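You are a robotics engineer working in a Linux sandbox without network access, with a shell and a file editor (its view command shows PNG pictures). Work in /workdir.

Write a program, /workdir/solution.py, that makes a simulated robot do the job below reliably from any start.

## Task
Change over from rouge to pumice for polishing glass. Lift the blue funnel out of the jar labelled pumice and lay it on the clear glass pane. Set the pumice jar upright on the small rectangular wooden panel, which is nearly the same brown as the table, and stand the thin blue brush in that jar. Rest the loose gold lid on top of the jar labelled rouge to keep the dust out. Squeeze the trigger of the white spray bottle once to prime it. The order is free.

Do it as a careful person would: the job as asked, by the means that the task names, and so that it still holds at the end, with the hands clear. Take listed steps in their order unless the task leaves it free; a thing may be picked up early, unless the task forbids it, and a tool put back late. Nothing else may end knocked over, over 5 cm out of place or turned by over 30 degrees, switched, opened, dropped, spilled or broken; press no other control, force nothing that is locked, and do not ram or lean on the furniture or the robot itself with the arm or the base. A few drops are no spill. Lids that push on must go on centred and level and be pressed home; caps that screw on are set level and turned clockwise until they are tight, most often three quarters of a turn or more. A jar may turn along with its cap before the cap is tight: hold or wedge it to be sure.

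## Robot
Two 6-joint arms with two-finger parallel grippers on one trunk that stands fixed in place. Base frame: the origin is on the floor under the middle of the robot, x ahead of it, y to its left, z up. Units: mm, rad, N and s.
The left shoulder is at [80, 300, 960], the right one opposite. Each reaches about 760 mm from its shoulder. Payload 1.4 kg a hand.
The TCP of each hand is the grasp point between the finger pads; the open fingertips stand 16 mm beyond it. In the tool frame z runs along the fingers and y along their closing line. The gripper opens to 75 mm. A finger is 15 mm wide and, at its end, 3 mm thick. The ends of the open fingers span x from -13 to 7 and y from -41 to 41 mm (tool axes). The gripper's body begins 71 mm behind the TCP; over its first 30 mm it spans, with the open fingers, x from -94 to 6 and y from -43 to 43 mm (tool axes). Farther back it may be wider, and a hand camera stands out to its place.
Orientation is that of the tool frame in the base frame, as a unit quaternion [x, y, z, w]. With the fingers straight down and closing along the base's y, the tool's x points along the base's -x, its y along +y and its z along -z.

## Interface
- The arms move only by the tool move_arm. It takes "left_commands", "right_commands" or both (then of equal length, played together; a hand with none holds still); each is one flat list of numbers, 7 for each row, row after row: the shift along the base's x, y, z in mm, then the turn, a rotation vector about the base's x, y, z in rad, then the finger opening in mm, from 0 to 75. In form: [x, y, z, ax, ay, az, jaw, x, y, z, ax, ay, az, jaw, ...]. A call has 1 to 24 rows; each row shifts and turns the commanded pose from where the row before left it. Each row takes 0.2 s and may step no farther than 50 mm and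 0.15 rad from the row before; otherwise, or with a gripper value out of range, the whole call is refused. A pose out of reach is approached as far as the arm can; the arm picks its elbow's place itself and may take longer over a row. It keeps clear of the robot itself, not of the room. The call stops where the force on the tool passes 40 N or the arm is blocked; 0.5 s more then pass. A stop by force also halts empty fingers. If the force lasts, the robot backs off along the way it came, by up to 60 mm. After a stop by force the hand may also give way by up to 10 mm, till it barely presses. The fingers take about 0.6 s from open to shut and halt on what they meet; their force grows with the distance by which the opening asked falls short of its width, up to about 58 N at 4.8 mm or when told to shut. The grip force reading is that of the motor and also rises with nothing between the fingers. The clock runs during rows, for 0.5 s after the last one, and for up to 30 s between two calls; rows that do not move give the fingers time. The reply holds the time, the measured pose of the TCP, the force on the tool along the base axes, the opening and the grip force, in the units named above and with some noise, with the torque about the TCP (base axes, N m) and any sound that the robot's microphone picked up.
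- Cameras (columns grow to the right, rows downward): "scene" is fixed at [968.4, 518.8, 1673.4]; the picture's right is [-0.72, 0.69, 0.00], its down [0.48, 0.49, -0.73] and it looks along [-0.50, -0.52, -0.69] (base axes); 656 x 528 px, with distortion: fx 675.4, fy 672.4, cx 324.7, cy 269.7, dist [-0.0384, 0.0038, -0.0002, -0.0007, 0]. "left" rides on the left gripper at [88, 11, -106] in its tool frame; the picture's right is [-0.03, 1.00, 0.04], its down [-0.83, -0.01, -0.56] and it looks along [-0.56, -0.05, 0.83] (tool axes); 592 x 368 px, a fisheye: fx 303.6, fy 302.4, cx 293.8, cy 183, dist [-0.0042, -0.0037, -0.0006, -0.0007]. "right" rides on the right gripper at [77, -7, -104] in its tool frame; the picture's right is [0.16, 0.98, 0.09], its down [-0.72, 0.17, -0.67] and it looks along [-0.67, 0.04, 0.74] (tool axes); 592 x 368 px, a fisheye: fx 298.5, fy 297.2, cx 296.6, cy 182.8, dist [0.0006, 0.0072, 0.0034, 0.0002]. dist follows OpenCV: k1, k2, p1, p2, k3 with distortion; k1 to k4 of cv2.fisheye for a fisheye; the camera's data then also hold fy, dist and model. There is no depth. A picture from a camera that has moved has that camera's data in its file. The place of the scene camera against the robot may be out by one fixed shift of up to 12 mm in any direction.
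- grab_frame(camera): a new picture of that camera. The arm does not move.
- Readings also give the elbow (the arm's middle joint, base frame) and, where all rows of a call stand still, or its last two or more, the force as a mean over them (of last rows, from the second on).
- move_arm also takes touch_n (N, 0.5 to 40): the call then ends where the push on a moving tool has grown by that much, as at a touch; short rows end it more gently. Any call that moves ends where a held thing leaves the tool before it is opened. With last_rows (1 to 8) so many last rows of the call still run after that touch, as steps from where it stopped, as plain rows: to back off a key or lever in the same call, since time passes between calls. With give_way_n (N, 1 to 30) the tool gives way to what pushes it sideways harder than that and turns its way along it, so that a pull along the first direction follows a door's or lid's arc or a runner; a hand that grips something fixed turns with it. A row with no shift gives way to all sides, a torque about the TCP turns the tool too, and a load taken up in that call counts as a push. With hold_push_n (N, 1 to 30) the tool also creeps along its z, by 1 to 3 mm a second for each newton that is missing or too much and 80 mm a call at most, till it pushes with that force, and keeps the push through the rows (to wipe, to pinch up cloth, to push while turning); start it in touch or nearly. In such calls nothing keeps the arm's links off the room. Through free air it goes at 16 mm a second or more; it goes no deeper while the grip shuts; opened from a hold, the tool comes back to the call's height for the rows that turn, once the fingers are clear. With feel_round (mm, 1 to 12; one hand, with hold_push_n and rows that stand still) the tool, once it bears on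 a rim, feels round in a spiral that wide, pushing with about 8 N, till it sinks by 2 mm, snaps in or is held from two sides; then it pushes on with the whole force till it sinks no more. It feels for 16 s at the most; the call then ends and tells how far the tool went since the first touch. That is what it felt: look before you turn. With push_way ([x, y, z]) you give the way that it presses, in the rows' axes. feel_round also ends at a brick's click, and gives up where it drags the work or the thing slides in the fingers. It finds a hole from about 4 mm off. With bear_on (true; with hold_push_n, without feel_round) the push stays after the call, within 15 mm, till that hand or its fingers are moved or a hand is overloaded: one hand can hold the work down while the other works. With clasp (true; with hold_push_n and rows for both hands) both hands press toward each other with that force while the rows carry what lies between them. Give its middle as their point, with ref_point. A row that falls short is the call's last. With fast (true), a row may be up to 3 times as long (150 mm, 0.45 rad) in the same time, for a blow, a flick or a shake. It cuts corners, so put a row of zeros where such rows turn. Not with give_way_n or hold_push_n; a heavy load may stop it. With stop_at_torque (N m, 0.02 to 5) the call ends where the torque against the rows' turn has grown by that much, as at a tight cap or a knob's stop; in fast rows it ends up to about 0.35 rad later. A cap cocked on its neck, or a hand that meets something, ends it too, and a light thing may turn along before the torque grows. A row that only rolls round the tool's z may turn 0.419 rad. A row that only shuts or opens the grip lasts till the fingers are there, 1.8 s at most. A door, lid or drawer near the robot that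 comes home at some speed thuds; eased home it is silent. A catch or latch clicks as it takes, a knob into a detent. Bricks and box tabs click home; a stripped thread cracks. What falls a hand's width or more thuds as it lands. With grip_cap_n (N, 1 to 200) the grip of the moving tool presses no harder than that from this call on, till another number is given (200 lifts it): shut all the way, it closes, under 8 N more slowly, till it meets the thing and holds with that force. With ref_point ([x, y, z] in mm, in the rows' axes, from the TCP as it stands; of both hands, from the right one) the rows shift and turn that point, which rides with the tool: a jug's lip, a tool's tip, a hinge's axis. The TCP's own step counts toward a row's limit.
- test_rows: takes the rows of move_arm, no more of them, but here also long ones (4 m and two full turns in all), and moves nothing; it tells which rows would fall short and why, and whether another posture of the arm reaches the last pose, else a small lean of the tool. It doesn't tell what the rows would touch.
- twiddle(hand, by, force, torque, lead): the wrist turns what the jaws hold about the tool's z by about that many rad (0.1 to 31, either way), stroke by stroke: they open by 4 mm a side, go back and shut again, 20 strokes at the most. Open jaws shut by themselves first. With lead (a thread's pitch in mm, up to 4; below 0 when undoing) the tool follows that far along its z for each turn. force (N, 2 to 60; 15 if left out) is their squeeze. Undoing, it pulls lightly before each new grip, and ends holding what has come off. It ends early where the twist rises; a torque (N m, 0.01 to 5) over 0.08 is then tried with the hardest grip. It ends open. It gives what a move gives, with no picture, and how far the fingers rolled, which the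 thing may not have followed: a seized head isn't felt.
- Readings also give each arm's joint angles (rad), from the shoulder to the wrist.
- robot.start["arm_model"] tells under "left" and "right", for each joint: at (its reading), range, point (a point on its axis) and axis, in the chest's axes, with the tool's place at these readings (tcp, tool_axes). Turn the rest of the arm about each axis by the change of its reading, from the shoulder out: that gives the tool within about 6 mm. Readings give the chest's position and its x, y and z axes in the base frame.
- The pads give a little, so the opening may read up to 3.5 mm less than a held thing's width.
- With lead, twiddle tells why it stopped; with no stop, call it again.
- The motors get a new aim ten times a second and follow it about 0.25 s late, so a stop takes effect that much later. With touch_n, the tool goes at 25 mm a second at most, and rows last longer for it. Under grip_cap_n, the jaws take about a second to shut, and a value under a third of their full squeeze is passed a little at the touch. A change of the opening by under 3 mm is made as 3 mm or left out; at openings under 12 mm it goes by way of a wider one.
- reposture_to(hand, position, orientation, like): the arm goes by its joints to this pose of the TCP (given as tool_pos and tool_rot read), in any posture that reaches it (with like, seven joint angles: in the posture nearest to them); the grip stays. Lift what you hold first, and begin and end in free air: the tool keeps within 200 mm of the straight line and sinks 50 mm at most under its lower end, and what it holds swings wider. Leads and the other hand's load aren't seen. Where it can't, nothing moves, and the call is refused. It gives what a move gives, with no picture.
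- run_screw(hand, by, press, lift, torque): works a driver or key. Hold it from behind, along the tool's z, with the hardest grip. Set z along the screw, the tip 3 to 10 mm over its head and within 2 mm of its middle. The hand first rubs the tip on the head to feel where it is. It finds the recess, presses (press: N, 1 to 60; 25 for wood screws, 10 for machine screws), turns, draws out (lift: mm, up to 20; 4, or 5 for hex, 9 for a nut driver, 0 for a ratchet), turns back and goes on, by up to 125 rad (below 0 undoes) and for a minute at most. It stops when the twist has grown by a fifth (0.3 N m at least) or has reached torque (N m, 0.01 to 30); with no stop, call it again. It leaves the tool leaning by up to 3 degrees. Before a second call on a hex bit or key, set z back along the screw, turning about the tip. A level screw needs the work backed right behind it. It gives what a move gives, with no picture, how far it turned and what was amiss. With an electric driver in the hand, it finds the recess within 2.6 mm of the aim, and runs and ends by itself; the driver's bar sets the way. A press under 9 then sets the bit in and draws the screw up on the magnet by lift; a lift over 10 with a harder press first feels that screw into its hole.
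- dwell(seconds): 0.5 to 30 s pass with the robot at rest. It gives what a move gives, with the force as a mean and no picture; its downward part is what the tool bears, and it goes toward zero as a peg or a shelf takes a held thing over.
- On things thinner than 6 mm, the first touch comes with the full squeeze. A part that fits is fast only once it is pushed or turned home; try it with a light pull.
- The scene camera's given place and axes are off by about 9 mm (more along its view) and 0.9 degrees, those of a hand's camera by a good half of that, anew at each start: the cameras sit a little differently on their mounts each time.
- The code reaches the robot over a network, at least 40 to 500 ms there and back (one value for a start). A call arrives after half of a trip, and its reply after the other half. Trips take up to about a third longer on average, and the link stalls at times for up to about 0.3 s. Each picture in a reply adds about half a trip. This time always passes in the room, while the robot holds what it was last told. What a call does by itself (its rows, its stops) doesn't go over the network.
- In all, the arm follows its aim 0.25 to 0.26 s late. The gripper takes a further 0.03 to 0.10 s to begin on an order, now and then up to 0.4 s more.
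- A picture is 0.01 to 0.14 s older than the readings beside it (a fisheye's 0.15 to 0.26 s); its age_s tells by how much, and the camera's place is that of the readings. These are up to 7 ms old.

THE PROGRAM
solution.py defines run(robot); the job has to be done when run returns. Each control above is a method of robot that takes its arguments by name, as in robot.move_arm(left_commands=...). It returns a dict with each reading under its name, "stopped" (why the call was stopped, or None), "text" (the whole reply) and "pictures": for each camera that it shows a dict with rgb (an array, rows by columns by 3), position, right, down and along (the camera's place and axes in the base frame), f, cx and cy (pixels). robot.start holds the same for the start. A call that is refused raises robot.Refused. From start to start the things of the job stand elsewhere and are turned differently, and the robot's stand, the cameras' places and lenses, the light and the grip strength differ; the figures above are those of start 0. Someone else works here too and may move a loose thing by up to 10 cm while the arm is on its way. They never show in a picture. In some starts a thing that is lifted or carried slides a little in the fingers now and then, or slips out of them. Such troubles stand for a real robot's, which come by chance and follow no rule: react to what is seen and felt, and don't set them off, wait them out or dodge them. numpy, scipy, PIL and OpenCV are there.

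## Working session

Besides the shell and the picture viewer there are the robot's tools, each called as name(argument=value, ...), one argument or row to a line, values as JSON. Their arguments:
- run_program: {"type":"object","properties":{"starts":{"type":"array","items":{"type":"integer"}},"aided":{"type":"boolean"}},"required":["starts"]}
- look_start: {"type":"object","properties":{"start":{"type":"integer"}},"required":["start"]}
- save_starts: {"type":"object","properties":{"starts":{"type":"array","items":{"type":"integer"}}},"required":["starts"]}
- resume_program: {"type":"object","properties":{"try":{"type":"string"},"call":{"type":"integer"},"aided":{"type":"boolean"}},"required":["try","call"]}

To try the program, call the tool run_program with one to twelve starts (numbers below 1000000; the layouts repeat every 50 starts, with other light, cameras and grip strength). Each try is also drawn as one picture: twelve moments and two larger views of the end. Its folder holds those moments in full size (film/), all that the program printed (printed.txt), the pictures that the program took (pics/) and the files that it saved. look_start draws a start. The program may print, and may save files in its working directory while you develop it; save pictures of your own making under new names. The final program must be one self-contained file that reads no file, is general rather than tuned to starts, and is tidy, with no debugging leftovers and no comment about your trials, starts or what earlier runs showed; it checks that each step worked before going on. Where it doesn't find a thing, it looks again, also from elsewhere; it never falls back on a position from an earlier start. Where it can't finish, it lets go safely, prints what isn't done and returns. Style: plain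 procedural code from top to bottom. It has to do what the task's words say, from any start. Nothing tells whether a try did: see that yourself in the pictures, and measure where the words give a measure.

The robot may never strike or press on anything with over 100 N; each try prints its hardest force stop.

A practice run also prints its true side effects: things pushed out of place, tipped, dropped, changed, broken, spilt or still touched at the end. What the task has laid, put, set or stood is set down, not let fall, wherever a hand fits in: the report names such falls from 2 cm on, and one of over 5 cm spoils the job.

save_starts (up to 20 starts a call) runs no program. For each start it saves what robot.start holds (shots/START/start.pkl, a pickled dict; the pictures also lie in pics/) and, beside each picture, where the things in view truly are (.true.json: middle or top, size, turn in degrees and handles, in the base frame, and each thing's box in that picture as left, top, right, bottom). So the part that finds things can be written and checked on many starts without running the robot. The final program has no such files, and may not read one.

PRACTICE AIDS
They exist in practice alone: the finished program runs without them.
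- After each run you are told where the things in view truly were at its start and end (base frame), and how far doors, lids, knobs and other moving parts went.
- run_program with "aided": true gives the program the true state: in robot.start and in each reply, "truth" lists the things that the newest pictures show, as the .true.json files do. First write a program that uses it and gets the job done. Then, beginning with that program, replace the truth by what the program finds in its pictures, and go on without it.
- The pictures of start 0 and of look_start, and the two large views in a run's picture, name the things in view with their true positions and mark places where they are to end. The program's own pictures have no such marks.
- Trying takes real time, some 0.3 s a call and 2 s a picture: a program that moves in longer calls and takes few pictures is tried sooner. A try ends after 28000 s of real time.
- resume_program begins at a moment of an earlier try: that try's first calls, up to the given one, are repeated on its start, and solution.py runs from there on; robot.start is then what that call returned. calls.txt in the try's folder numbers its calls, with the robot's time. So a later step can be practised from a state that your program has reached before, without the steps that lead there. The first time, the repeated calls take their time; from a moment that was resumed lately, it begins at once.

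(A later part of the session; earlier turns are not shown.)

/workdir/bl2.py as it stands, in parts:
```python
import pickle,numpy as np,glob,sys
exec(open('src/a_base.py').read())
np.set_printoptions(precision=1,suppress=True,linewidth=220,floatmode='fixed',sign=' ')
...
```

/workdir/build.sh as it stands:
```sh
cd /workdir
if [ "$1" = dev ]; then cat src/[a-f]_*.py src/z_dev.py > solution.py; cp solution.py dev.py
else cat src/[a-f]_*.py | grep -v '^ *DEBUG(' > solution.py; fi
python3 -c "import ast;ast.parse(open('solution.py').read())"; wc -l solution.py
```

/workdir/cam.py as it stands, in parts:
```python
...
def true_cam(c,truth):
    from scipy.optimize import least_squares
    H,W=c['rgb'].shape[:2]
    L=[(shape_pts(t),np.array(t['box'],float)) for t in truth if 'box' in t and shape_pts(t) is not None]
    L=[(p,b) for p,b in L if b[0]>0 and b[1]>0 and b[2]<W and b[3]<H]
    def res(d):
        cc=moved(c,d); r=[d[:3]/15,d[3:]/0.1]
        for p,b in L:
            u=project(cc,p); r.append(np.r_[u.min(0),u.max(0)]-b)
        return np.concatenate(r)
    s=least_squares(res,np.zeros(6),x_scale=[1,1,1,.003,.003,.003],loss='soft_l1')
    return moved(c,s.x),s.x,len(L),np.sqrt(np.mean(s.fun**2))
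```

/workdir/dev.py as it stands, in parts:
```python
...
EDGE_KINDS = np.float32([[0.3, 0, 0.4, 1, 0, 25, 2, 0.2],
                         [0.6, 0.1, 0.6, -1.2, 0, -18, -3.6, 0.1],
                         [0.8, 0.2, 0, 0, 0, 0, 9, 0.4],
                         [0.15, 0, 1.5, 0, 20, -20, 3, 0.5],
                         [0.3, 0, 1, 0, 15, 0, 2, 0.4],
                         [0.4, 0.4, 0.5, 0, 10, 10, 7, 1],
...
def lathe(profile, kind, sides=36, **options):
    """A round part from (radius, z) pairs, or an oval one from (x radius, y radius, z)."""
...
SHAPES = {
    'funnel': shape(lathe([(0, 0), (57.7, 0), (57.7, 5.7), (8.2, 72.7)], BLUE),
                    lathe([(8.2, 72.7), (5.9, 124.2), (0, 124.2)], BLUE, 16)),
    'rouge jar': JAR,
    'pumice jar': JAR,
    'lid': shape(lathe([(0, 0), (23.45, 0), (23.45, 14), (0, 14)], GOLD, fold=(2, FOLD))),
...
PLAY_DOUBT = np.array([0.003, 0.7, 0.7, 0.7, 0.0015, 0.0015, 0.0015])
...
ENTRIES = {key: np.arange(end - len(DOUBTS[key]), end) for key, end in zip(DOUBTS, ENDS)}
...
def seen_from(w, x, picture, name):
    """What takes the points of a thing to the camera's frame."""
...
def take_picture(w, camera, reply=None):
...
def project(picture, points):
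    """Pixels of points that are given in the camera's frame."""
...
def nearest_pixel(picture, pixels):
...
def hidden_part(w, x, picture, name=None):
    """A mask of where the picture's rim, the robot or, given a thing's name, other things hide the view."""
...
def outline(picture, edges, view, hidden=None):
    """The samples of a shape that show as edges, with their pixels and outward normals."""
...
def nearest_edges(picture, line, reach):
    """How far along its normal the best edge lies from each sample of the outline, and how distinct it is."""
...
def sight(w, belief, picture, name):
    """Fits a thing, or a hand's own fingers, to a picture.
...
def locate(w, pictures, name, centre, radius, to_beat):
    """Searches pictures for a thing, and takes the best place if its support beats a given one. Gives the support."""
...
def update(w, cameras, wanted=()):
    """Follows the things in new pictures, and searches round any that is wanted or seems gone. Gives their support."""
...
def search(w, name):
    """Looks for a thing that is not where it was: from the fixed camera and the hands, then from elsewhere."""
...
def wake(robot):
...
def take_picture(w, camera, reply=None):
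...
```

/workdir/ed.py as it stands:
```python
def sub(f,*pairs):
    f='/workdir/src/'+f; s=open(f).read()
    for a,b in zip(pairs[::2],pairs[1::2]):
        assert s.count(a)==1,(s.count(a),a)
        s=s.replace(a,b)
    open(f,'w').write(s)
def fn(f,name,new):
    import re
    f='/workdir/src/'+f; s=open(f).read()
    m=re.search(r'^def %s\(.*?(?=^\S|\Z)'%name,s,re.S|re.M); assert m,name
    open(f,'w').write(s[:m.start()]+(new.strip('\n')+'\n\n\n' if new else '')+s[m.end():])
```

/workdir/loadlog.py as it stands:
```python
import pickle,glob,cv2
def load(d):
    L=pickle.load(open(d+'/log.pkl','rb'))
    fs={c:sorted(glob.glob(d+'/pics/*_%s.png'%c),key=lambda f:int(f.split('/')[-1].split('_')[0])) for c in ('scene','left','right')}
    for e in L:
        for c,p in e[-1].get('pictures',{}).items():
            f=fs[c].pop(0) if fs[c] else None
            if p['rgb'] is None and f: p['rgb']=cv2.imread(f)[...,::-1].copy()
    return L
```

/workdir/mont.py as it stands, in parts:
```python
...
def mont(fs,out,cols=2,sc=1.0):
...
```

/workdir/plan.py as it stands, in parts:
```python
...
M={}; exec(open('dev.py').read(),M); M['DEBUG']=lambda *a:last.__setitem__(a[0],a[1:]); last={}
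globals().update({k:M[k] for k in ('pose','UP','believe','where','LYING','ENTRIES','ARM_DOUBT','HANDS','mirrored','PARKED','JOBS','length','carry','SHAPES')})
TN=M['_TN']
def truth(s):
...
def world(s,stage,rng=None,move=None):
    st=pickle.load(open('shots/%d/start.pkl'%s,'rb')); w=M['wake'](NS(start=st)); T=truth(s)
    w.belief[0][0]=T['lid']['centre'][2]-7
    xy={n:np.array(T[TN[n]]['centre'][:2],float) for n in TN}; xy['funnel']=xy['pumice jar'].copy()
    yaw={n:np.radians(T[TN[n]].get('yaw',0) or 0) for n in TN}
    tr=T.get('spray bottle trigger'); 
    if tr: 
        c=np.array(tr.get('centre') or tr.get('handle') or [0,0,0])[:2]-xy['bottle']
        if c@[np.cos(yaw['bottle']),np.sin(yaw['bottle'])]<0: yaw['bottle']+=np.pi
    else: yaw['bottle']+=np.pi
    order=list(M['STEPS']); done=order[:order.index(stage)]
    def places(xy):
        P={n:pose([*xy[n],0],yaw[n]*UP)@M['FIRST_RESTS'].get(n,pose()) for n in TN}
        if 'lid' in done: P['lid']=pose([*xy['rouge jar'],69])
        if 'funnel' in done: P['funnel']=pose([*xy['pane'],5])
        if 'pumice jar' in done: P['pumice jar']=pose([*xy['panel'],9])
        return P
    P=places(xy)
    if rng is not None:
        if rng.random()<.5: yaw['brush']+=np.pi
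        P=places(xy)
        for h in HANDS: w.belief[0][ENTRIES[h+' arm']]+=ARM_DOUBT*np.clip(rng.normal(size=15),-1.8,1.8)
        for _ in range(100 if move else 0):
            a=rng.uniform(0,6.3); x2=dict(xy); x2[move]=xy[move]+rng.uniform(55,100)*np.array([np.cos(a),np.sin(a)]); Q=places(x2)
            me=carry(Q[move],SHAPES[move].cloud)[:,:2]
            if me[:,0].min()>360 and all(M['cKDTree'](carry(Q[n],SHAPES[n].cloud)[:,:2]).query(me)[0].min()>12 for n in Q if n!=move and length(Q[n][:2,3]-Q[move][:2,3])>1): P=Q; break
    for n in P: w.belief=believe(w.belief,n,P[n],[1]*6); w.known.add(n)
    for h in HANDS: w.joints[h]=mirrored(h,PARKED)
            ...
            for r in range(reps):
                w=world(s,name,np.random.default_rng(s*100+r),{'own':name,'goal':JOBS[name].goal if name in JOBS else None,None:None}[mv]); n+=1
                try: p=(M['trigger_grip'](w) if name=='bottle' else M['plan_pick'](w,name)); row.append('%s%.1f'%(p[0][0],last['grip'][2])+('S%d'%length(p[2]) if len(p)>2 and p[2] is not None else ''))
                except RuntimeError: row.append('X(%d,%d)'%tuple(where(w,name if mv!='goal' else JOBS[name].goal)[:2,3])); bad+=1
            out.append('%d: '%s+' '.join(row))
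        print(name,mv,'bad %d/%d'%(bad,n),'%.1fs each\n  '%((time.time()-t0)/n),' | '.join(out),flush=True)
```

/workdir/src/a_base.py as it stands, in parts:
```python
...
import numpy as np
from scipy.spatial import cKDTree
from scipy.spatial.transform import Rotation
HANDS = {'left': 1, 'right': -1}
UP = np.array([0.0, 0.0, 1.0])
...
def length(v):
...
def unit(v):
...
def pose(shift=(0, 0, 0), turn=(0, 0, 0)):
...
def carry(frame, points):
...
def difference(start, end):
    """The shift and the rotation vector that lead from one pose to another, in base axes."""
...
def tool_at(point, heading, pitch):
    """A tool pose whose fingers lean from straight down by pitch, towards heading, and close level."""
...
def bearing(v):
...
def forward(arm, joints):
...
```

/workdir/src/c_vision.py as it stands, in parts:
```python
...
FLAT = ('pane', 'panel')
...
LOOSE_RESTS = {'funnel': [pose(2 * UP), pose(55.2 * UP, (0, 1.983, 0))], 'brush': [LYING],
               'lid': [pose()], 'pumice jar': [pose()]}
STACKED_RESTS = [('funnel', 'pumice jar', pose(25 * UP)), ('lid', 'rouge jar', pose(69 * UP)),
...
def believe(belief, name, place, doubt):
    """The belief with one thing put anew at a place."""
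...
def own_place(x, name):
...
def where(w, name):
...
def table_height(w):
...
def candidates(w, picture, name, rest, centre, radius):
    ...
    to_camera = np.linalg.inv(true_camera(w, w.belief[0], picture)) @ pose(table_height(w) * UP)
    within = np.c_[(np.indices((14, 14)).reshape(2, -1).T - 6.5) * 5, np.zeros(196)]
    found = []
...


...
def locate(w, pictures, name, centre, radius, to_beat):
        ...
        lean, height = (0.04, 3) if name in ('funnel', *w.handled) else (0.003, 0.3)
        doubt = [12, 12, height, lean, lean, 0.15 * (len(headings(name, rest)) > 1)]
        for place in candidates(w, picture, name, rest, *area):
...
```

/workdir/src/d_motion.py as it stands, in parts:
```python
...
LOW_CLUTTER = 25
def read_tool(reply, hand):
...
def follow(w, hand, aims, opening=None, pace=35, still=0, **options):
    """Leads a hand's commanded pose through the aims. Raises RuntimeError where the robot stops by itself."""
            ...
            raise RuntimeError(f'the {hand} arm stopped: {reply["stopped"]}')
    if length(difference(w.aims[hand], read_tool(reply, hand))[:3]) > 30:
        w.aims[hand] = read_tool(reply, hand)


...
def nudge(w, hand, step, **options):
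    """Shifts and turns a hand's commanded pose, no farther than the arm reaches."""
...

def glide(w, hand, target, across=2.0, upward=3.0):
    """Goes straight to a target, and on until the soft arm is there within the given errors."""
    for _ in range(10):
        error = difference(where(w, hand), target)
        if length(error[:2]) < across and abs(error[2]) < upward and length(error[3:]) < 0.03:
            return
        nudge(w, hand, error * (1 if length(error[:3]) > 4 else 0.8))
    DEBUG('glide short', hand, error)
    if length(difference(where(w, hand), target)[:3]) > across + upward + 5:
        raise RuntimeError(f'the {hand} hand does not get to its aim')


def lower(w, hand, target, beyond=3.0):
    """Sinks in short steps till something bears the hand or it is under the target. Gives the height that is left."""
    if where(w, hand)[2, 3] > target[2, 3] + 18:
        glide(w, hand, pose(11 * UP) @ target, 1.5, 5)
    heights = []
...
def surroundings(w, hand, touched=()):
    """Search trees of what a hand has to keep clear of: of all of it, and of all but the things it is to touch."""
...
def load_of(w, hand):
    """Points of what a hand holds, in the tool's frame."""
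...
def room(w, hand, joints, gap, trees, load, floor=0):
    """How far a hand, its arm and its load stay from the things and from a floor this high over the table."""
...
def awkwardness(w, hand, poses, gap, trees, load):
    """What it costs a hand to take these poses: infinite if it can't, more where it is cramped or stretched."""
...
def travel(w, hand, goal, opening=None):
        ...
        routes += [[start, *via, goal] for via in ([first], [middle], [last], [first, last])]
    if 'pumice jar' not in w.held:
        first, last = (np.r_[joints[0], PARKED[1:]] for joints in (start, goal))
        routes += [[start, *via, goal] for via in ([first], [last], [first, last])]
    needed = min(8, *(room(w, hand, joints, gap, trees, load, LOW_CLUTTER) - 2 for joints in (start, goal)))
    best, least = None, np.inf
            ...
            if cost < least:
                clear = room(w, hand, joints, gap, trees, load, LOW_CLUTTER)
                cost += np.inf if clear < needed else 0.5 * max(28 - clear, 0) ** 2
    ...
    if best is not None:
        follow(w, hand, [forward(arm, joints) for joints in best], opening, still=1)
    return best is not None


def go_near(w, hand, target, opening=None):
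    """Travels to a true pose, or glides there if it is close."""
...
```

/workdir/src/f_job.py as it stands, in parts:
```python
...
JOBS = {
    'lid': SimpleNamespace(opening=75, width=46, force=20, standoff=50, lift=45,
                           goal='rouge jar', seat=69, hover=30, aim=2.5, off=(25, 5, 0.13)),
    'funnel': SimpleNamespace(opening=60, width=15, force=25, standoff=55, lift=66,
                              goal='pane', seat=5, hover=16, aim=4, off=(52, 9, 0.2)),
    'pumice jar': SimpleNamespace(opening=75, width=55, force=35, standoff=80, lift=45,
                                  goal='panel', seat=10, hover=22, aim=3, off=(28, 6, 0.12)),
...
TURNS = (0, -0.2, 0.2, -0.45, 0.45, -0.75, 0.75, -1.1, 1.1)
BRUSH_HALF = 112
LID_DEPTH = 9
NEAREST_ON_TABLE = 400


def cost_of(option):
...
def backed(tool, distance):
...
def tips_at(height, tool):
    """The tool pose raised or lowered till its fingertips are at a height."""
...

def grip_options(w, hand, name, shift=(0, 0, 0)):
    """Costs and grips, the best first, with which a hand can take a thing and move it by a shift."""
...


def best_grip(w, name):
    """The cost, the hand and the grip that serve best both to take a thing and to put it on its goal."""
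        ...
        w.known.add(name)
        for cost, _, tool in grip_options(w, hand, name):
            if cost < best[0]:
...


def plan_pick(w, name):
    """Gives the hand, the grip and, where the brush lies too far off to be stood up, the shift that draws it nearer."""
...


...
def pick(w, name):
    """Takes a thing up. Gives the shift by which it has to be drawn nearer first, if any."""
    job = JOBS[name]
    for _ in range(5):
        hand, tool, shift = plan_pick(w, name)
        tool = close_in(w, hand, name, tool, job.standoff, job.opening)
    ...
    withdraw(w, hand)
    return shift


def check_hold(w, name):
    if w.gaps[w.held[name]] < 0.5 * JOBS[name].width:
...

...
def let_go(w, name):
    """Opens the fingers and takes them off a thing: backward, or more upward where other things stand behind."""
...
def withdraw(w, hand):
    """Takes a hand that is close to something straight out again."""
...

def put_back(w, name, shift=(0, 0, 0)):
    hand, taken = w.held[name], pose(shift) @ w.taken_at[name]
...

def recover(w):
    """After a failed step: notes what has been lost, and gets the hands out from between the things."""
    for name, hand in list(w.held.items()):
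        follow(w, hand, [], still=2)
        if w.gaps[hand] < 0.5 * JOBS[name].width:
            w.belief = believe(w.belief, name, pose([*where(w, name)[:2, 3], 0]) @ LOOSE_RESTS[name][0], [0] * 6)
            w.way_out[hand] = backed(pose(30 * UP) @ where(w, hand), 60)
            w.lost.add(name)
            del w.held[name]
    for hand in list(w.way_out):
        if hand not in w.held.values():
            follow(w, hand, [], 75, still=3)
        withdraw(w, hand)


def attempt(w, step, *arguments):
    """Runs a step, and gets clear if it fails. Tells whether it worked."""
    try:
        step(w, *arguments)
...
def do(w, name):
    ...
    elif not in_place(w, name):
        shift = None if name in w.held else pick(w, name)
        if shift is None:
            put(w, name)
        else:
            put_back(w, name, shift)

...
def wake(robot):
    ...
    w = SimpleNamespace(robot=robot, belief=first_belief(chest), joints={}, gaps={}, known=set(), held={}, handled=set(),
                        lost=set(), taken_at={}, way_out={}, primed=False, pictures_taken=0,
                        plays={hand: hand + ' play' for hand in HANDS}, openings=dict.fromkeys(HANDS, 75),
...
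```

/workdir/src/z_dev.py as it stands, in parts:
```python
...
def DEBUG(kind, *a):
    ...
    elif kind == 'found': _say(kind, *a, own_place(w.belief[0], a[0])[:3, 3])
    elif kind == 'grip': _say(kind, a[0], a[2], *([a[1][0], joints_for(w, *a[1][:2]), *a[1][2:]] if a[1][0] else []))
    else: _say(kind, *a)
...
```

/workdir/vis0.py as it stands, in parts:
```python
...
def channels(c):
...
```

```bash
cd /workdir; export OMP_NUM_THREADS=1
python3 - <<'E'
from ed import *
sub('c_vision.py',"'pumice jar': [pose()]}","'pumice jar': [pose(), pose((-40, 0, 28), (0, np.pi / 2, 0))]}",
"    within = np.c_[(np.indices((14, 14)).reshape(2, -1).T - 6.5) * 5, np.zeros(196)]","    within = np.c_[(np.indices((14, 14)).reshape(2, -1).T - 6.5) * (5 if radius else 0.5), np.zeros(196)]",
"        doubt = [12, 12, height, lean","        aside = 12 if area[1] else 3\n        doubt = [aside, aside, height, lean")
sub('d_motion.py',"""    if length(difference(w.aims[hand], read_tool(reply, hand))[:3]) > 30:
        w.aims[hand] = read_tool(reply, hand)
""",'''

def lag(w, hand):
    """How far the soft arm rests from its commanded place."""
    return forward(w.arms[hand], w.joints[hand])[:3, 3] - w.aims[hand][:3, 3]
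''',
"""        follow(w, hand, [forward(arm, joints) for joints in best], opening, still=1)
""","""        follow(w, hand, [forward(arm, joints) for joints in best], opening, still=1)
        if length(lag(w, hand)) > 45:
            w.aims[hand] = forward(arm, w.joints[hand])
            return False
""")
fn('d_motion.py','glide','''
def glide(w, hand, target, across=2.0, upward=3.0):
    """Goes straight to a target, and on until the soft arm is there within the given errors."""
    first_lag = lag(w, hand)
    for _ in range(10):
        error = difference(where(w, hand), target)
        if length(error[:2]) < across and abs(error[2]) < upward and length(error[3:]) < 0.03:
            return
        if min(length(lag(w, hand)), length(lag(w, hand) - first_lag)) > 45:
            nudge(w, hand, np.r_[lag(w, hand) - first_lag, 0, 0, 0])
            raise RuntimeError(f'something holds the {hand} hand back')
        nudge(w, hand, error * (1 if length(error[:3]) > 4 else 0.8))
    DEBUG('glide short', hand, error)
    if length(difference(where(w, hand), target)[:3]) > across + upward + 5:
        raise RuntimeError(f'the {hand} hand does not get to its aim')
''')
fn('d_motion.py','lower','''
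def sink(w, hand, target, beyond):
    """Sinks in short steps till something bears the hand or it is under the target. Gives the height that is left."""
    heights = []
    for _ in range(40):
        error = difference(where(w, hand), target)
        heights.append(-error[2])
        halted = len(heights) > 3 and heights[-4] - heights[-1] < 2
        if heights[-1] < -beyond or halted and lag(w, hand)[2] > (0 if heights[-1] < 3 else 16):
            break
        nudge(w, hand, np.r_[np.clip(0.6 * error[:2], -1.5, 1.5) * (not halted), -2.5, 0, 0, 0])
    DEBUG('lower', np.array(heights))
    return heights[-1]


def lower(w, hand, target, beyond=3.0):
    if where(w, hand)[2, 3] > target[2, 3] + 18:
        glide(w, hand, pose(11 * UP) @ target, 1.5, 6)
    return sink(w, hand, target, beyond)
''')
fn('f_job.py','grips','''
def is_lying(w, name):
    return abs(where(w, name)[2, 2]) < 0.6


def lying_grips(w, name):
    """Tool poses that grip a thing on its side from above, each with a cost."""
    place, (spots, tilts) = where(w, name), LYING_GRIPS[name]
    axis = unit(place[:3, 2] * [1, 1, 0])
    for way, spot, pitch, tilt in product((1, -1), spots, LYING_PITCHES, tilts):
        tool = pose(carry(place, spot * UP), tilt * axis) @ tool_at((0, 0, 0), bearing(-way * axis), pitch)
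        tool = tips_at(tool[2, 3] - 4.7, backed(tool, 11)) if name == 'brush' else backed(tool, 5 + 7 * abs(tilt))
        yield 0.5 * (way < 0) + abs(spot - spots[0]) / 60 + abs(pitch) + abs(tilt) / max(tilts), tool


def standing_grips(w, hand, name):
    """Tool poses that grip an upright thing, each with a cost."""
    place = where(w, name)
    outward = bearing(place[:3, 3] - w.arms[hand].base)
    if name == 'lid':
        for turn, pitch in product(TURNS, (0.1, 0.25, 0.4, 0.55, 0.7, 0.85)):
            tool = tool_at(place[:3, 3] + 7 * UP, outward + turn, pitch)
            yield 0.5 * abs(turn) + 0.5 * abs(pitch - 0.4), tips_at(place[2, 3], backed(tool, 9))
    elif name == 'funnel':
        for turn, pitch in product(TURNS, (0.8, 1, 1.15, 1.3, 1.4, 1.5, 1.6)):
            tool = tool_at(carry(place, 107 * UP), outward + turn, pitch)
            yield 0.5 * abs(turn) + 0.5 * abs(pitch - 1.15), backed(tool, 2)
    elif name == 'pumice jar':
        for turn, pitch in product(TURNS, (0.4, 0.55, 0.7, 0.85, 1, 1.1)):
            yield 0.5 * abs(turn) + 0.5 * abs(pitch - 0.7), tool_at(carry(place, 44 * UP), outward + turn, pitch)
''')
fn('f_job.py','grip_options','''
def grip_cost(w, hand, name, tool, trees):
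    job = JOBS[name]
    poses = [tool, pose(job.lift * UP) @ tool, backed(tool, job.standoff), backed(tool, job.standoff / 2)]
    return awkwardness(w, hand, poses, job.opening, trees, load_of(w, hand))


def grip_options(w, hand, name):
    """The grips with which a hand can take a thing, each with its cost, the best first."""
    trees = surroundings(w, hand, (name, *FLAT))
    grips = lying_grips(w, name) if is_lying(w, name) else standing_grips(w, hand, name)
    options = [(cost + grip_cost(w, hand, name, tool, trees), tool) for cost, tool in grips]
    return sorted((option for option in options if cost_of(option) < np.inf), key=cost_of)
''')
fn('f_job.py','plan_pick','''
def spare_moves(w, name):
    """Level moves that take a thing to a bare part of the table between the others, near to an arm."""
    clouds = {other: carry(where(w, other), SHAPES[other].cloud) for other in w.known}
    own = clouds.pop(name)[::4]
    others, ground = cKDTree(np.concatenate(list(clouds.values()))[:, :2]), Delaunay(w.ground)
    for x, y, turn in product(range(320, 600, 35), range(-560, 600, 40), np.arange(12) * np.pi / 6):
        if any(300 < length(arm.base[:2] - (x, y)) < 480 for arm in w.arms.values()):
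            move = pose((x, y, 0), turn * UP) @ pose(own.mean(0) * [-1, -1, 0])
            points = carry(move, own)[:, :2]
            if ground.find_simplex((points + (x, y)) / 2).min() >= 0 and others.query(points)[0].min() > 20:
                yield move


def best_relay(w, name, least):
    """The cost, hand, grip and move that lay a thing where it can be taken to its goal, if the cost is under least."""
    best, belief, moves = (np.inf, None, None, None), w.belief, list(spare_moves(w, name))
    for hand in HANDS:
        trees, options = surroundings(w, hand, (name, *FLAT)), grip_options(w, hand, name)[:8]
        for move in moves if options else ():
            cost, tool = min(((cost + grip_cost(w, hand, name, move @ tool, trees), tool) for cost, tool in options),
                             key=cost_of)
            if cost < least:
                w.belief = believe(belief, name, move @ own_place(belief[0], name), [0] * 6)
                cost += cost_of(best_grip(w, name))
                w.belief = belief
            if cost < least:
                best, least = (cost, hand, tool, move), cost - 0.3
    return best


def plan_pick(w, name):
    """Gives the hand, the grip and, where a thing lies too far off to be stood up, the move that brings it nearer."""
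    w.ground += [point for other in w.known for point in carry(where(w, other), SHAPES[other].cloud[::10])[:, :2]]
    plan = *best_grip(w, name), None
    if is_lying(w, name) and cost_of(plan) > 3:
        plan = min(plan, best_relay(w, name, cost_of(plan) - 1), key=cost_of)
    DEBUG('grip', name, plan[1:], plan[0])
    if cost_of(plan) == np.inf:
        raise RuntimeError(f'no hand can take the {name} to the {JOBS[name].goal}')
    return plan[1:]
''')
fn('f_job.py','check_hold','''
def has_slipped(w, name):
    return abs(w.gaps[w.held[name]] - JOBS[name].width) > 5


def check_hold(w, name):
    if has_slipped(w, name):
        raise RuntimeError(f'the {name} slipped in the fingers')
''')
fn('f_job.py','put_back','''
def put_back(w, name, move=np.eye(4)):
    """Sets a held thing down where it was taken, or a level move away from there."""
    hand, taken = w.held[name], move @ w.taken_at[name]
    go_near(w, hand, pose(JOBS[name].lift * UP) @ taken)
    check_hold(w, name)
    lower(w, hand, taken, 0)
    let_go(w, name)
''')
fn('f_job.py','recover','''
def recover(w):
    """After a failed step: notes what has been lost, and gets the hands out from between the things."""
    for name, hand in list(w.held.items()):
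        follow(w, hand, [], still=2)
        if has_slipped(w, name):
            place = where(w, name)
            if w.gaps[hand] > 5:
                sink(w, hand, pose((table_height(w) - place[2, 3]) * UP) @ where(w, hand), 0)
            w.belief = believe(w.belief, name, pose([*place[:2, 3], 0]) @ LOOSE_RESTS[name][0], [0] * 6)
            w.way_out[hand] = backed(pose(30 * UP) @ where(w, hand), 60)
            w.lost.add(name)
            del w.held[name]
    for hand in list(w.way_out):
        if hand not in w.held.values():
            follow(w, hand, [], 75, still=3)
        withdraw(w, hand)
''')
sub('f_job.py',"for cost, _, tool in grip_options","for cost, tool in grip_options",
"Gives the shift by which it has to be drawn nearer first, if any.","Gives the move by which it has to be laid nearer first, if any.",
"hand, tool, shift = plan_pick","hand, tool, move = plan_pick","    return shift\n","    return move\n",
"        shift = None if name in w.held else pick(w, name)\n        if shift is None:","        move = None if name in w.held else pick(w, name)\n        if move is None:",
"put_back(w, name, shift)","put_back(w, name, move)",
"NEAREST_ON_TABLE = 400\n","",
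"BRUSH_HALF = 112\n","""LYING_PITCHES = (0, -0.2, 0.2, 0.3, 0.4, -0.55, 0.55, -0.7, 0.7, -0.9, 0.9, 1.05)
# Where along its axis a lying thing may be gripped, and how far the grip may be turned about that axis.
LYING_GRIPS = {'brush': ((0, -45, 45), (0, -0.2, 0.2)), 'funnel': ((100,), (0, -0.2, 0.2)),
               'pumice jar': ((40, 28), (0, -0.25, 0.25, -0.5, 0.5))}
BRUSH_HALF = 112
""","standoff=80, lift=45","standoff=80, lift=32","lost=set(), ","lost=set(), ground=[], ","off=(52, 9, 0.2)","off=(52, 12, 0.2)")
sub('d_motion.py',"""    if 'pumice jar' not in w.held:
        first""","""    floor = 5 if 'pumice jar' in w.held else LOW_CLUTTER
    if 'pumice jar' not in w.held:
        first""","trees, load, LOW_CLUTTER) - 2","trees, load, floor) - 2","clear = room(w, hand, joints, gap, trees, load, LOW_CLUTTER)","clear = room(w, hand, joints, gap, trees, load, floor)")
sub('a_base.py',"import cKDTree","import Delaunay, cKDTree")
sub('z_dev.py',"*a[1][2:]] if","*[difference(where(w, a[0]), m @ where(w, a[0])) for m in a[1][2:] if m is not None]] if")
E
bash build.sh dev; python3 - <<'E'
s=open('/workdir/plan.py').read()
s=s.replace("('S%d'%length(p[2])","('S'").replace("    for n in P: w.belief","""    for n in TN: w.ground+=list(carry(pose([*xy[n],0],yaw[n]*UP)@M['FIRST_RESTS'].get(n,pose()),SHAPES[n].cloud[::10])[:,:2])
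    if FALL:
        for _ in range(200):
            f=rng.random(); c=xy[stage]*(1-f)+xy[JOBS[stage].goal]*f+rng.normal(size=2)*45
            if stage=='funnel' and length(c-xy['pumice jar'])<60: continue
            P[stage]=pose([*c,0],rng.uniform(0,6.3)*UP)@M['LOOSE_RESTS'][stage][-1]; me=carry(P[stage],SHAPES[stage].cloud)[:,:2]
            if all(M['cKDTree'](carry(P[n],SHAPES[n].cloud)[:,:2]).query(me)[0].min()>4 for n in P if n!=stage): break
    for n in P: w.belief""").replace("TN=M['_TN']","TN=M['_TN']; FALL='fall' in sys.argv").replace("None:None}","None:None,'fall':None}")
open('/workdir/plan.py','w').write(s)
E
( (python3 plan.py brush "range(20)" 2; python3 plan.py brush "[3,4,6,7,15,17]" 8 own; python3 plan.py brush,lid "range(20)" 2 fall) >/tmp/a.txt & timeout 500 python3 plan.py "pumice jar,funnel" "range(20)" 2 fall > /tmp/b.txt; wait);  cat /tmp/a.txt /tmp/b.txt | sed -E 's/[lr][01]\.[0-9]( |$)//g; s/[0-9]+: \| //g'
```

```text
1503 solution.py
brush None bad 0/40 0.5s each
   3: l1.3S l1.3S | 19: 
brush own bad 0/48 1.6s each
   3: l1.6S l1.8S l2.3 l1.1S l1.2S l3.6S | 4: l1.3S l2.9 l1.8S | 6: r6.6S | 7: l2.8 l2.1 l2.4 l2.1 l2.5 | 15: l2.8 l2.3 l2.1 l2.3 l2.2 | 17: l2.0 l2.4 l2.9 l2.0 l2.4 l2.0
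brush fall bad 2/40 1.1s each
   3: X(616,231) | 4: l2.9S | 5: l2.2 | 6: l6.7S | 10: l4.3 | 12: l2.3 l2.2 | 15: X(579,112) | 16: l2.2 | 17: l1.0S | 18: l1.1S | 19: 
lid fall bad 1/40 0.2s each
   6: X(660,-138) | 8: r3.0 | 19: l2.1 
```

```bash
cd /workdir; export OMP_NUM_THREADS=1; (timeout 280 python3 plan.py "pumice jar" "range(20)" 1 fall >/tmp/a.txt & timeout 280 python3 plan.py "funnel" "range(5)" 1 fall > /tmp/b.txt; wait);  cat /tmp/a.txt /tmp/b.txt; python3 - <<'E' | head -30
from plan import *
import plan,cProfile,pstats; plan.FALL=True
w=world(3,'pumice jar',np.random.default_rng(300))
p=cProfile.Profile(); p.enable()
try: M['plan_pick'](w,'pumice jar')
except RuntimeError as e: print(e)
p.disable(); pstats.Stats(p).sort_stats('cumtime').print_stats(16)
E
```

```text
funnel fall bad 4/5 2.1s each
   0: X(580,-105) | 1: X(577,3) | 2: l3.6S | 3: X(687,269) | 4: X(700,-44)
         87166715 function calls (86668740 primitive calls) in 70.973 seconds

   Ordered by: cumulative time
   List reduced from 163 to 16 due to restriction <16>

   ncalls  tottime  percall  cumtime  percall filename:lineno(function)
        1    0.000    0.000   70.973   70.973 <string>:1089(plan_pick)
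        1    0.001    0.001   70.546   70.546 <string>:1072(best_relay)
       28    0.009    0.000   70.113    2.504 <string>:1044(best_grip)
     1151    0.183    0.000   63.297    0.055 <string>:1020(best_drop)
   179360    0.320    0.000   51.766    0.000 <string>:760(awkwardness)
   220053    0.911    0.000   32.706    0.000 <string>:684(joints_for)
   511728    6.792    0.000   23.333    0.000 <string>:112(arm_errors)
  2780760    3.891    0.000   19.386    0.000 <string>:29(pose)
606048/108816    0.252    0.000   17.760    0.000 {built-in method builtins.sorted}
   166895    3.170    0.000   17.637    0.000 <string>:1000(drops)
    35753    2.238    0.000   17.590    0.000 <string>:749(room)
  2780760   10.146    0.000   10.146    0.000 {Rodrigues}
   220053    4.206    0.000    9.633    0.000 <string>:80(inverse)
    35869    0.590    0.000    9.239    0.000 <string>:338(arm_balls)
    71622    0.318    0.000    8.373    0.000 <string>:298(true_tool)
```

```bash
cd /workdir; export OMP_NUM_THREADS=1; python3 - <<'E'
from ed import *
fn('f_job.py','best_relay','''
def best_relay(w, name):
    """The cost, the hand, the grip and the move that lay a thing where it can be taken to its goal."""
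    belief, moves, relays, plans = w.belief, list(spare_moves(w, name)), [], []
    for hand in HANDS:
        trees, options = surroundings(w, hand, (name, *FLAT)), grip_options(w, hand, name)[:8]
        relays += [min(((cost + grip_cost(w, hand, name, move @ tool, trees), hand, tool, move)
                        for cost, tool in options), key=cost_of) for move in moves if options]
    for cost, hand, tool, move in sorted(relays, key=cost_of):
        if cost < np.inf and len(plans) < 8:
            w.belief = believe(belief, name, move @ own_place(belief[0], name), [0] * 6)
            cost += 1 + cost_of(best_grip(w, name))
            w.belief = belief
            if cost < np.inf:
                plans.append((cost, hand, tool, move))
    return min(plans, key=cost_of, default=(np.inf, None, None, None))
''')
sub('f_job.py',"best_relay(w, name, cost_of(plan) - 1)","best_relay(w, name)",
"'brush': ((0, -45, 45), (0, -0.2, 0.2)), 'funnel': ((100,), (0, -0.2, 0.2))","'brush': ((0, -45, 45), 0.2), 'funnel': ((100, 86), 0.3)",
",\n               'pumice jar': ((40, 28), (0, -0.25, 0.25, -0.5, 0.5))}",", 'pumice jar': ((40, 28), 0.27)}",
"and how far the grip may be turned","and the step by which the grip may be turned",
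"place, (spots, tilts) =","place, (spots, step) =","LYING_PITCHES, tilts)","LYING_PITCHES, (0, -1, 1, -2, 2))","tilt * axis)","tilt * step * axis)","abs(tilt) / max(tilts)","0.7 * tilt ** 2",
"(0.1, 0.25, 0.4, 0.55, 0.7, 0.85)","(0.1, 0.25, 0.4, 0.55, 0.7, 0.8)")
E
bash build.sh dev; sed -i "s/            out.append('%d: '%s+' '.join(row))/            out.append('%d: '%s+' '.join(row)); FALL and print(out.pop(),end=' | ',flush=True)/" plan.py;  (timeout 500 python3 plan.py "pumice jar" "range(20)" 1 fall >/tmp/a.txt & timeout 500 python3 plan.py "funnel" "range(20)" 1 fall > /tmp/b.txt; wait);  cat /tmp/a.txt /tmp/b.txt
```

```text
1502 solution.py
0: l8.4S | 1: l4.9S | 2: l2.9S | 3: l9.2S | 4: l8.1S | 5: l3.5S | 6: l14.3S | 7: l2.7S | 0: X(580,-105) | 1: X(577,3) | 2: l4.1S | 3: X(687,269) | 4: X(700,-44) | 5: X(572,62) | 6: X(685,-177) | 7: l7.9S | 8: l6.8S | 9: X(619,-14) | 10: X(715,27) | 11: r7.9S | 12: X(662,67) | 13: X(652,-11) | 14: X(656,68) | 15: X(605,80) | 16: X(688,32) | 17: X(665,95) | 18: r9.0S | 19: X(606,4) | funnel fall bad 15/20 5.0s each
   
```

```bash
cd /workdir; export OMP_NUM_THREADS=1; python3 - <<'E'
from plan import *
np.set_printoptions(precision=2,suppress=True,linewidth=200)
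for s in (0,4):
  w=world(s,'pumice jar'); w.known-={'brush','rouge jar','lid'}
  for r in (330,380,430,480):
    row=[]
    for h in range(0,181,30):
        c=w.arms['left'].base[:2]+r*np.array([np.cos(-.4),np.sin(-.4)])
        w.belief=believe(w.belief,'pumice jar',pose([*c,0],(np.radians(h)-.4)*UP)@M['LOOSE_RESTS']['pumice jar'][1],[0]*6)
        t=time.time(); c,hand,tool=M['best_grip'](w,'pumice jar')
        row.append('%d: %.1f %s (%.0fs)'%(h,c,'' if hand is None else 'th %.2f cam %.1f'%(np.arccos(-tool[:3,2]@where(w,'pumice jar')[:3,2]),tool[:3,0]@where(w,'pumice jar')[:3,2]),time.time()-t))
    print(s,r,' | '.join(row),flush=True)
E
```

```text
0 330 0: inf  (4s) | 30: inf  (4s) | 60: 6.9 th 1.02 cam -0.9 (4s) | 90: 2.0 th 1.02 cam -0.9 (2s) | 120: 1.3 th 0.87 cam -0.8 (1s) | 150: inf  (4s) | 180: inf  (4s)
0 380 0: inf  (4s) | 30: inf  (3s) | 60: inf  (4s) | 90: 2.0 th 1.02 cam -0.9 (2s) | 120: 1.3 th 0.87 cam -0.8 (1s) | 150: inf  (4s) | 180: inf  (4s)
0 430 0: inf  (3s) | 30: inf  (3s) | 60: inf  (4s) | 90: 2.0 th 1.02 cam -0.9 (1s) | 120: 1.3 th 0.87 cam -0.8 (1s) | 150: inf  (3s) | 180: inf  (3s)
0 480 0: inf  (3s) | 30: inf  (2s) | 60: inf  (3s) | 90: 2.1 th 1.02 cam -0.9 (1s) | 120: 1.6 th 1.02 cam -0.9 (1s) | 150: inf  (3s) | 180: inf  (3s)
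4 330 0: inf  (4s) | 30: inf  (4s) | 60: inf  (5s) | 90: 1.9 th 1.02 cam -0.9 (3s) | 120: 1.5 th 1.02 cam -0.9 (1s) | 150: inf  (3s) | 180: inf  (3s)
4 380 0: inf  (4s) | 30: inf  (4s) | 60: inf  (4s) | 90: 1.9 th 1.02 cam -0.9 (2s) | 120: 1.5 th 1.02 cam -0.9 (1s) | 150: inf  (3s) | 180: inf  (3s)
4 430 0: inf  (4s) | 30: inf  (3s) | 60: inf  (4s) | 90: 1.9 th 1.02 cam -0.9 (1s) | 120: 1.5 th 1.02 cam -0.9 (1s) | 150: inf  (3s) | 180: inf  (3s)
4 480 0: inf  (3s) | 30: inf  (3s) | 60: inf  (3s) | 90: 2.6 th 1.02 cam -0.9 (2s) | 120: 1.5 th 1.02 cam -0.9 (1s) | 150: inf  (2s) | 180: inf  (2s)
```

```bash
cd /workdir; export OMP_NUM_THREADS=1; cat > off.py <<'E'
# offline helper: w=state(dir,snap); pics(w,calls) -> pictures, with the present dev.py
import sys,pickle,time,numpy as np
from types import SimpleNamespace as NS
from loadlog import load
M={}; exec(open('dev.py').read(),M); cands=[]; M['DEBUG']=lambda k,*a: k=='cand' and cands.append((round(a[2],2),M['own_place'](a[1][0],a[0])[:3,2:].T.round(1).tolist()))
globals().update({k:v for k,v in M.items() if k[0]!='_'}); np.set_printoptions(precision=2,suppress=True,linewidth=200)
def state(d,i):
    L=load(d); S=pickle.load(open(d+'/snaps.pkl','rb')); w=wake(NS(start=L[0][2])); s=S[i]
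    cov=w.belief[1]*0.004
    for k in ENTRIES:
        if 'play' in k: cov[ENTRIES[k],ENTRIES[k]]=PLAY_DOUBT**2
        if k in SHAPES: cov[ENTRIES[k][:2],ENTRIES[k][:2]]=1
    w.belief=(s['x'].copy(),cov); w.known,w.held,w.handled,w.joints,w.gaps=set(s['known']),dict(s['held']),set(s['handled']),dict(s['joints']),dict(s['gaps']); w.L,w.S=L,S
    return w
def pics(w,calls):
    out=[]
    for i in calls:
        r=w.L[i][2]; w.joints,w.gaps=dict(w.S[i]['joints']),dict(w.S[i]['gaps']); out.append(take_picture(w,list(r['pictures'])[0],r))
    return out
def grabs(w,a,b): return [i for i in range(a,b+1) if w.L[i][0]=='grab_frame' and i in w.S]
E
python3 - <<'E'
from off import *
for d,name,a,ends in (('runs/014_start13','pumice jar',160,(162,171)),('runs/014_start54','pumice jar',221,(223,232)),('runs/014_start15','brush',330,(332,)),('runs/013_start3','brush',242,(244,))):
  for b in ends:
    w=state(d,b); P=pics(w,grabs(w,a,b)); cands.clear(); t=time.time()
    s=locate(w,P,name,where(w,name)[:2,3],220,0.1); print(d,[p.camera for p in P],'%.2f'%s,carry(where(w,name),SHAPES[name].middle),where(w,name)[:3,2],'%.0fs'%(time.time()-t))
    C=sorted(cands,reverse=True); print('    other',[c for c in C if length(np.subtract(c[1][1],C[0][1][1]))>15][:3])
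E
```

```text
runs/014_start13 ['scene', 'left', 'right'] 0.36 [505.06 199.04 909.3 ] [-0.77 -0.63  0.02] 3s
    other [(np.float64(0.15), [[-0.9, -0.4, 0.0], [725.2, 458.1, 27.8]]), (np.float64(0.13), [[0.9, 0.4, 0.0], [644.9, 435.2, 28.6]]), (np.float64(0.12), [[0.8, 0.6, -0.0], [439.2, 143.8, 28.5]])]
runs/014_start13 ['scene', 'left', 'right', 'left', 'left', 'right', 'right', 'scene'] 0.75 [503.58 198.06 909.4 ] [-0.77 -0.63  0.03] 11s
    other [(np.float64(0.29), [[-0.9, -0.4, 0.0], [726.0, 462.6, 26.5]]), (np.float64(0.29), [[-0.9, -0.4, 0.0], [725.9, 462.3, 26.6]]), (np.float64(0.2), [[0.8, 0.6, -0.0], [437.4, 143.9, 28.3]])]
runs/014_start54 ['scene', 'left', 'right'] 0.18 [393.82  52.66 913.11] [-1.    0.04 -0.01] 3s
    other [(np.float64(0.13), [[1.0, -0.2, 0.0], [623.3, 61.2, 27.9]]), (np.float64(0.07), [[0.0, 0.0, 1.0], [658.9, 50.7, 1.8]]), (np.float64(0.01), [[0.0, -0.0, 1.0], [650.8, 55.3, 2.8]])]
runs/014_start54 ['scene', 'left', 'right', 'left', 'left', 'right', 'right', 'scene'] 0.31 [660.26  52.83 914.78] [ 0.97 -0.24  0.  ] 10s
    other [(np.float64(0.31), [[1.0, -0.2, 0.0], [622.4, 62.0, 28.9]]), (np.float64(0.2), [[1.0, -0.3, -0.0], [622.6, 62.7, 29.1]]), (np.float64(0.09), [[0.8, 0.5, 0.0], [415.3, -110.6, 28.1]])]
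runs/014_start15 ['scene', 'left', 'right'] 0.26 [571.6  441.1  983.46] [0.42 0.07 0.91] 3s
    other [(np.float64(0.16), [[0.1, 1.0, 0.0], [557.3, 705.1, 5.9]]), (np.float64(0.15), [[0.4, -0.2, 0.9], [570.1, 420.5, 116.1]]), (np.float64(0.15), [[-0.4, 0.2, -0.9], [569.4, 421.2, 113.4]])]
runs/013_start3 ['scene', 'left', 'right'] 0.16 [ 700.65  533.71 1001.15] [-0.42 -0.14 -0.9 ] 3s
    other [(0.0, [[0.4, -0.2, 0.9], [698.0, 514.1, 114.0]]), (np.float64(-0.05), [[-0.3, 0.3, -0.9], [695.0, 510.5, 114.0]]), (np.float64(-0.07), [[0.3, 0.3, 0.9], [688.4, 545.8, 114.0]])]
```

```bash
cd /workdir; export OMP_NUM_THREADS=1; cat >> off.py <<'E'
def zoom(w,P,calls,name,half=45,size=230):
    ims=[]
    for p,i in zip(P,calls):
        v=seen_from(w,w.belief[0],p,name); c=project(p,carry(v,SHAPES[name].middle))
        if np.any(np.abs(c-p.centre)>p.centre+20): continue
        k=size/2/half; A=np.array([[k,0,size/2-k*c[0]],[0,k,size/2-k*c[1]]])
        im=cv2.warpAffine(w.L[i][2]['pictures'][p.camera]['rgb'][...,::-1],A,(size,size),flags=cv2.INTER_CUBIC)
        for a in outline(p,SHAPES[name].edges,v,hidden_part(w,w.belief[0],p,name)).pixels[::2]: cv2.circle(im,(A@[*a,1]*8).astype(int),4,(0,255,0),-1,cv2.LINE_AA,3)
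        if p.camera!='scene': im=im[::-1,::-1].copy()
        cv2.putText(im,'%d %.2f %.2f'%(i,*sight(w,w.belief,p,name)[1:]),(2,14),0,.5,(0,255,255),1); ims.append(im)
    return ims
from mont import mont
E
python3 - <<'E'
from off import *
ims=[]
for d,name,a,b in (('runs/014_start13','pumice jar',160,171),('runs/014_start54','pumice jar',221,245),('runs/014_start15','brush',330,332),('runs/013_start3','brush',242,244)):
    w=state(d,b if b!=245 else 257); g=grabs(w,a,b); P=pics(w,g)
    s=locate(w,P,name,where(w,name)[:2,3],220,0.1); ims+=zoom(w,P,g,name,*([90] if name=='brush' else []))
mont(ims,'v/a.png',6)
E
```

```text
(no output)
```

View /workdir/v/a.png

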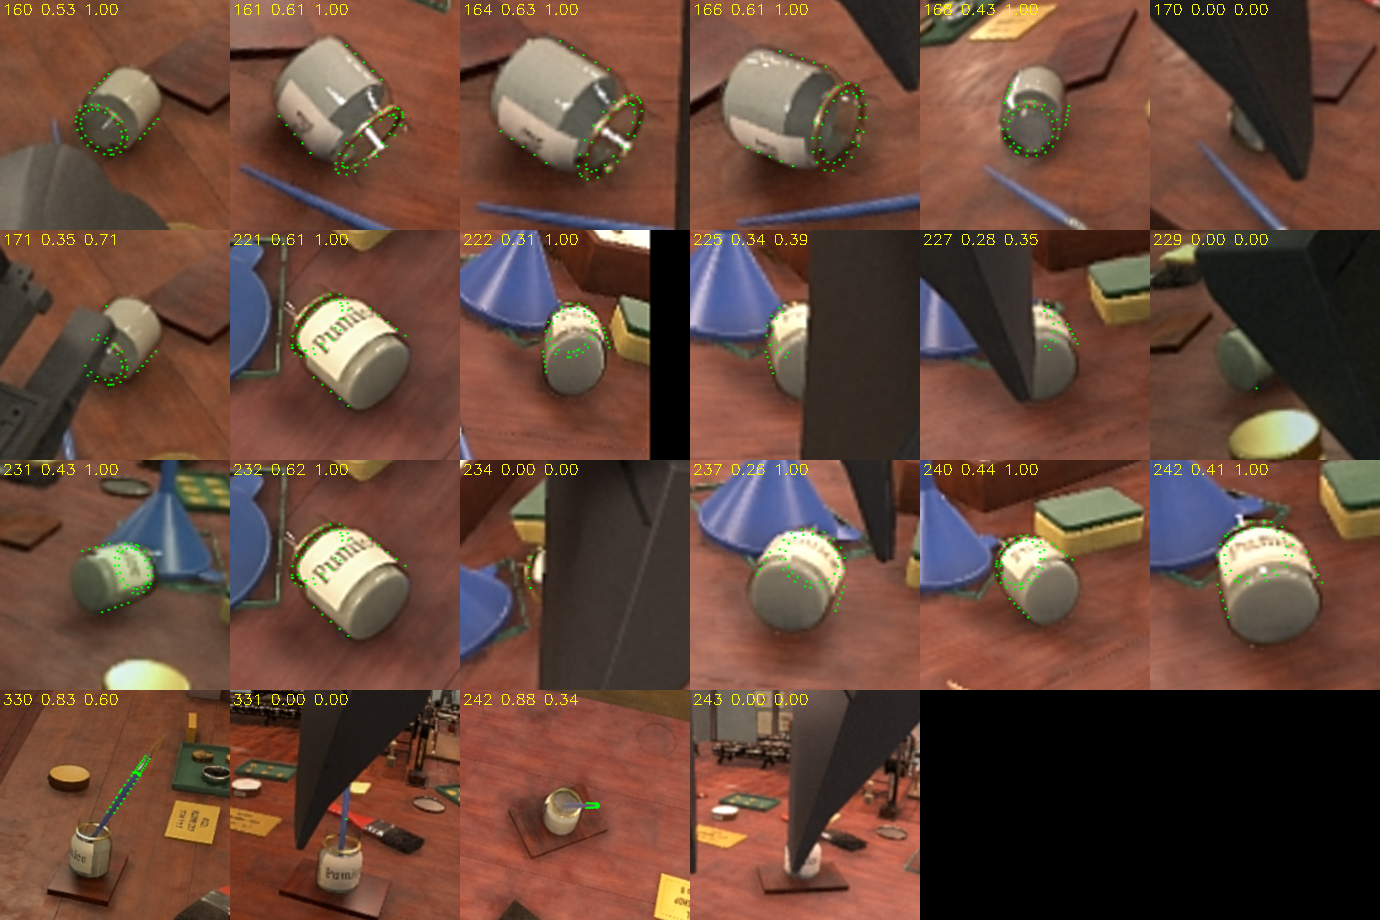

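```bash
cd /workdir; export OMP_NUM_THREADS=1; python3 - <<'E'
from off import *
import glob,re
K=np.r_[EDGE_KINDS,[EDGE_KINDS[0]],np.float32([[0.2,0.1,1,0,12,0,5,1]])]; M['EDGE_KINDS']=K
data=[]
for d in sorted(glob.glob('runs/01[34]_*')):
    t=open(d+'/dbg.txt').read(); a=int(re.search(r'(\d+) grip pumice',t)[1]); b=int(re.search(r'(\d+) shut pumice',t)[1])
    S=pickle.load(open(d+'/snaps.pkl','rb')); g=[i for i in S if a<i<b]
    w=state(d,g[-1]); 
    for i,p in zip(g,pics(w,g)):
        p.plays=S[i]['plays']; x=S[i]['x']; data.append((p,seen_from(w,x,p,'pumice jar'),hidden_part(w,x,p,'pumice jar')))
res=[]
for R,z0,ch in product((24,24.5,25,25.5,26),(1.5,2.5,3.5,4.5),(1,2.5,4)):
    e=lathe([(0,z0),(R-ch,z0),(R,z0+ch),(R,22)],10); sc=[]
    for p,v,h in data:
        l=outline(p,e,v,h)
        if len(l.points)>8: o,dd=nearest_edges(p,l,4); sc.append((l.weights*dd)@np.exp(-o**2/2)/l.weights.sum())
    res.append((round(np.mean(sc),3),R,z0,ch,len(sc)))
print(sorted(res,reverse=True)[:8])
_,R,z0,ch,_=max(res); e=lathe([(0,z0),(R-ch,z0),(R,z0+ch),(R,22)],10)
for p,v,h in data[::3]:
    l=outline(p,e,v,h)
    if len(l.points)>8: print(np.median(p.channels[nearest_pixel(p,l.pixels-3*l.normals)],0),np.median(p.channels[nearest_pixel(p,l.pixels+3*l.normals)],0),nearest_edges(p,l,4)[1].mean().round(2))
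E
```

```text
[(np.float64(0.435), 25.5, 2.5, 2.5, 32), (np.float64(0.433), 25.5, 3.5, 1, 32), (np.float64(0.42), 25.5, 1.5, 4, 32), (np.float64(0.413), 26, 2.5, 2.5, 32), (np.float64(0.413), 26, 1.5, 4, 32), (np.float64(0.412), 25, 1.5, 2.5, 32), (np.float64(0.404), 25, 2.5, 1, 32), (np.float64(0.393), 26, 3.5, 1, 32)]
[ 6.38 -0.14 -0.2 ] [ 5.87 -0.38 -0.29] 0.71
[ 6.35 -0.14 -0.27] [ 5.95 -0.3  -0.33] 0.62
[ 6.4  -0.2  -0.22] [ 5.84 -0.4  -0.28] 0.81
[ 6.19 -0.2  -0.18] [ 5.68 -0.47 -0.26] 0.72
[ 6.48 -0.02 -0.25] [ 5.89 -0.33 -0.3 ] 0.75
[ 6.18 -0.13 -0.13] [ 5.64 -0.41 -0.27] 0.78
[ 6.08 -0.16 -0.18] [ 5.57 -0.43 -0.34] 0.74
[ 6.28 -0.11 -0.19] [ 5.75 -0.37 -0.31] 0.75
[ 6.25 -0.09 -0.25] [ 5.75 -0.34 -0.34] 0.73
[ 6.65 -0.14 -0.2 ] [ 6.11 -0.22 -0.23] 0.54
[ 6.2  -0.11 -0.16] [ 6.07 -0.2  -0.19] 0.6
```

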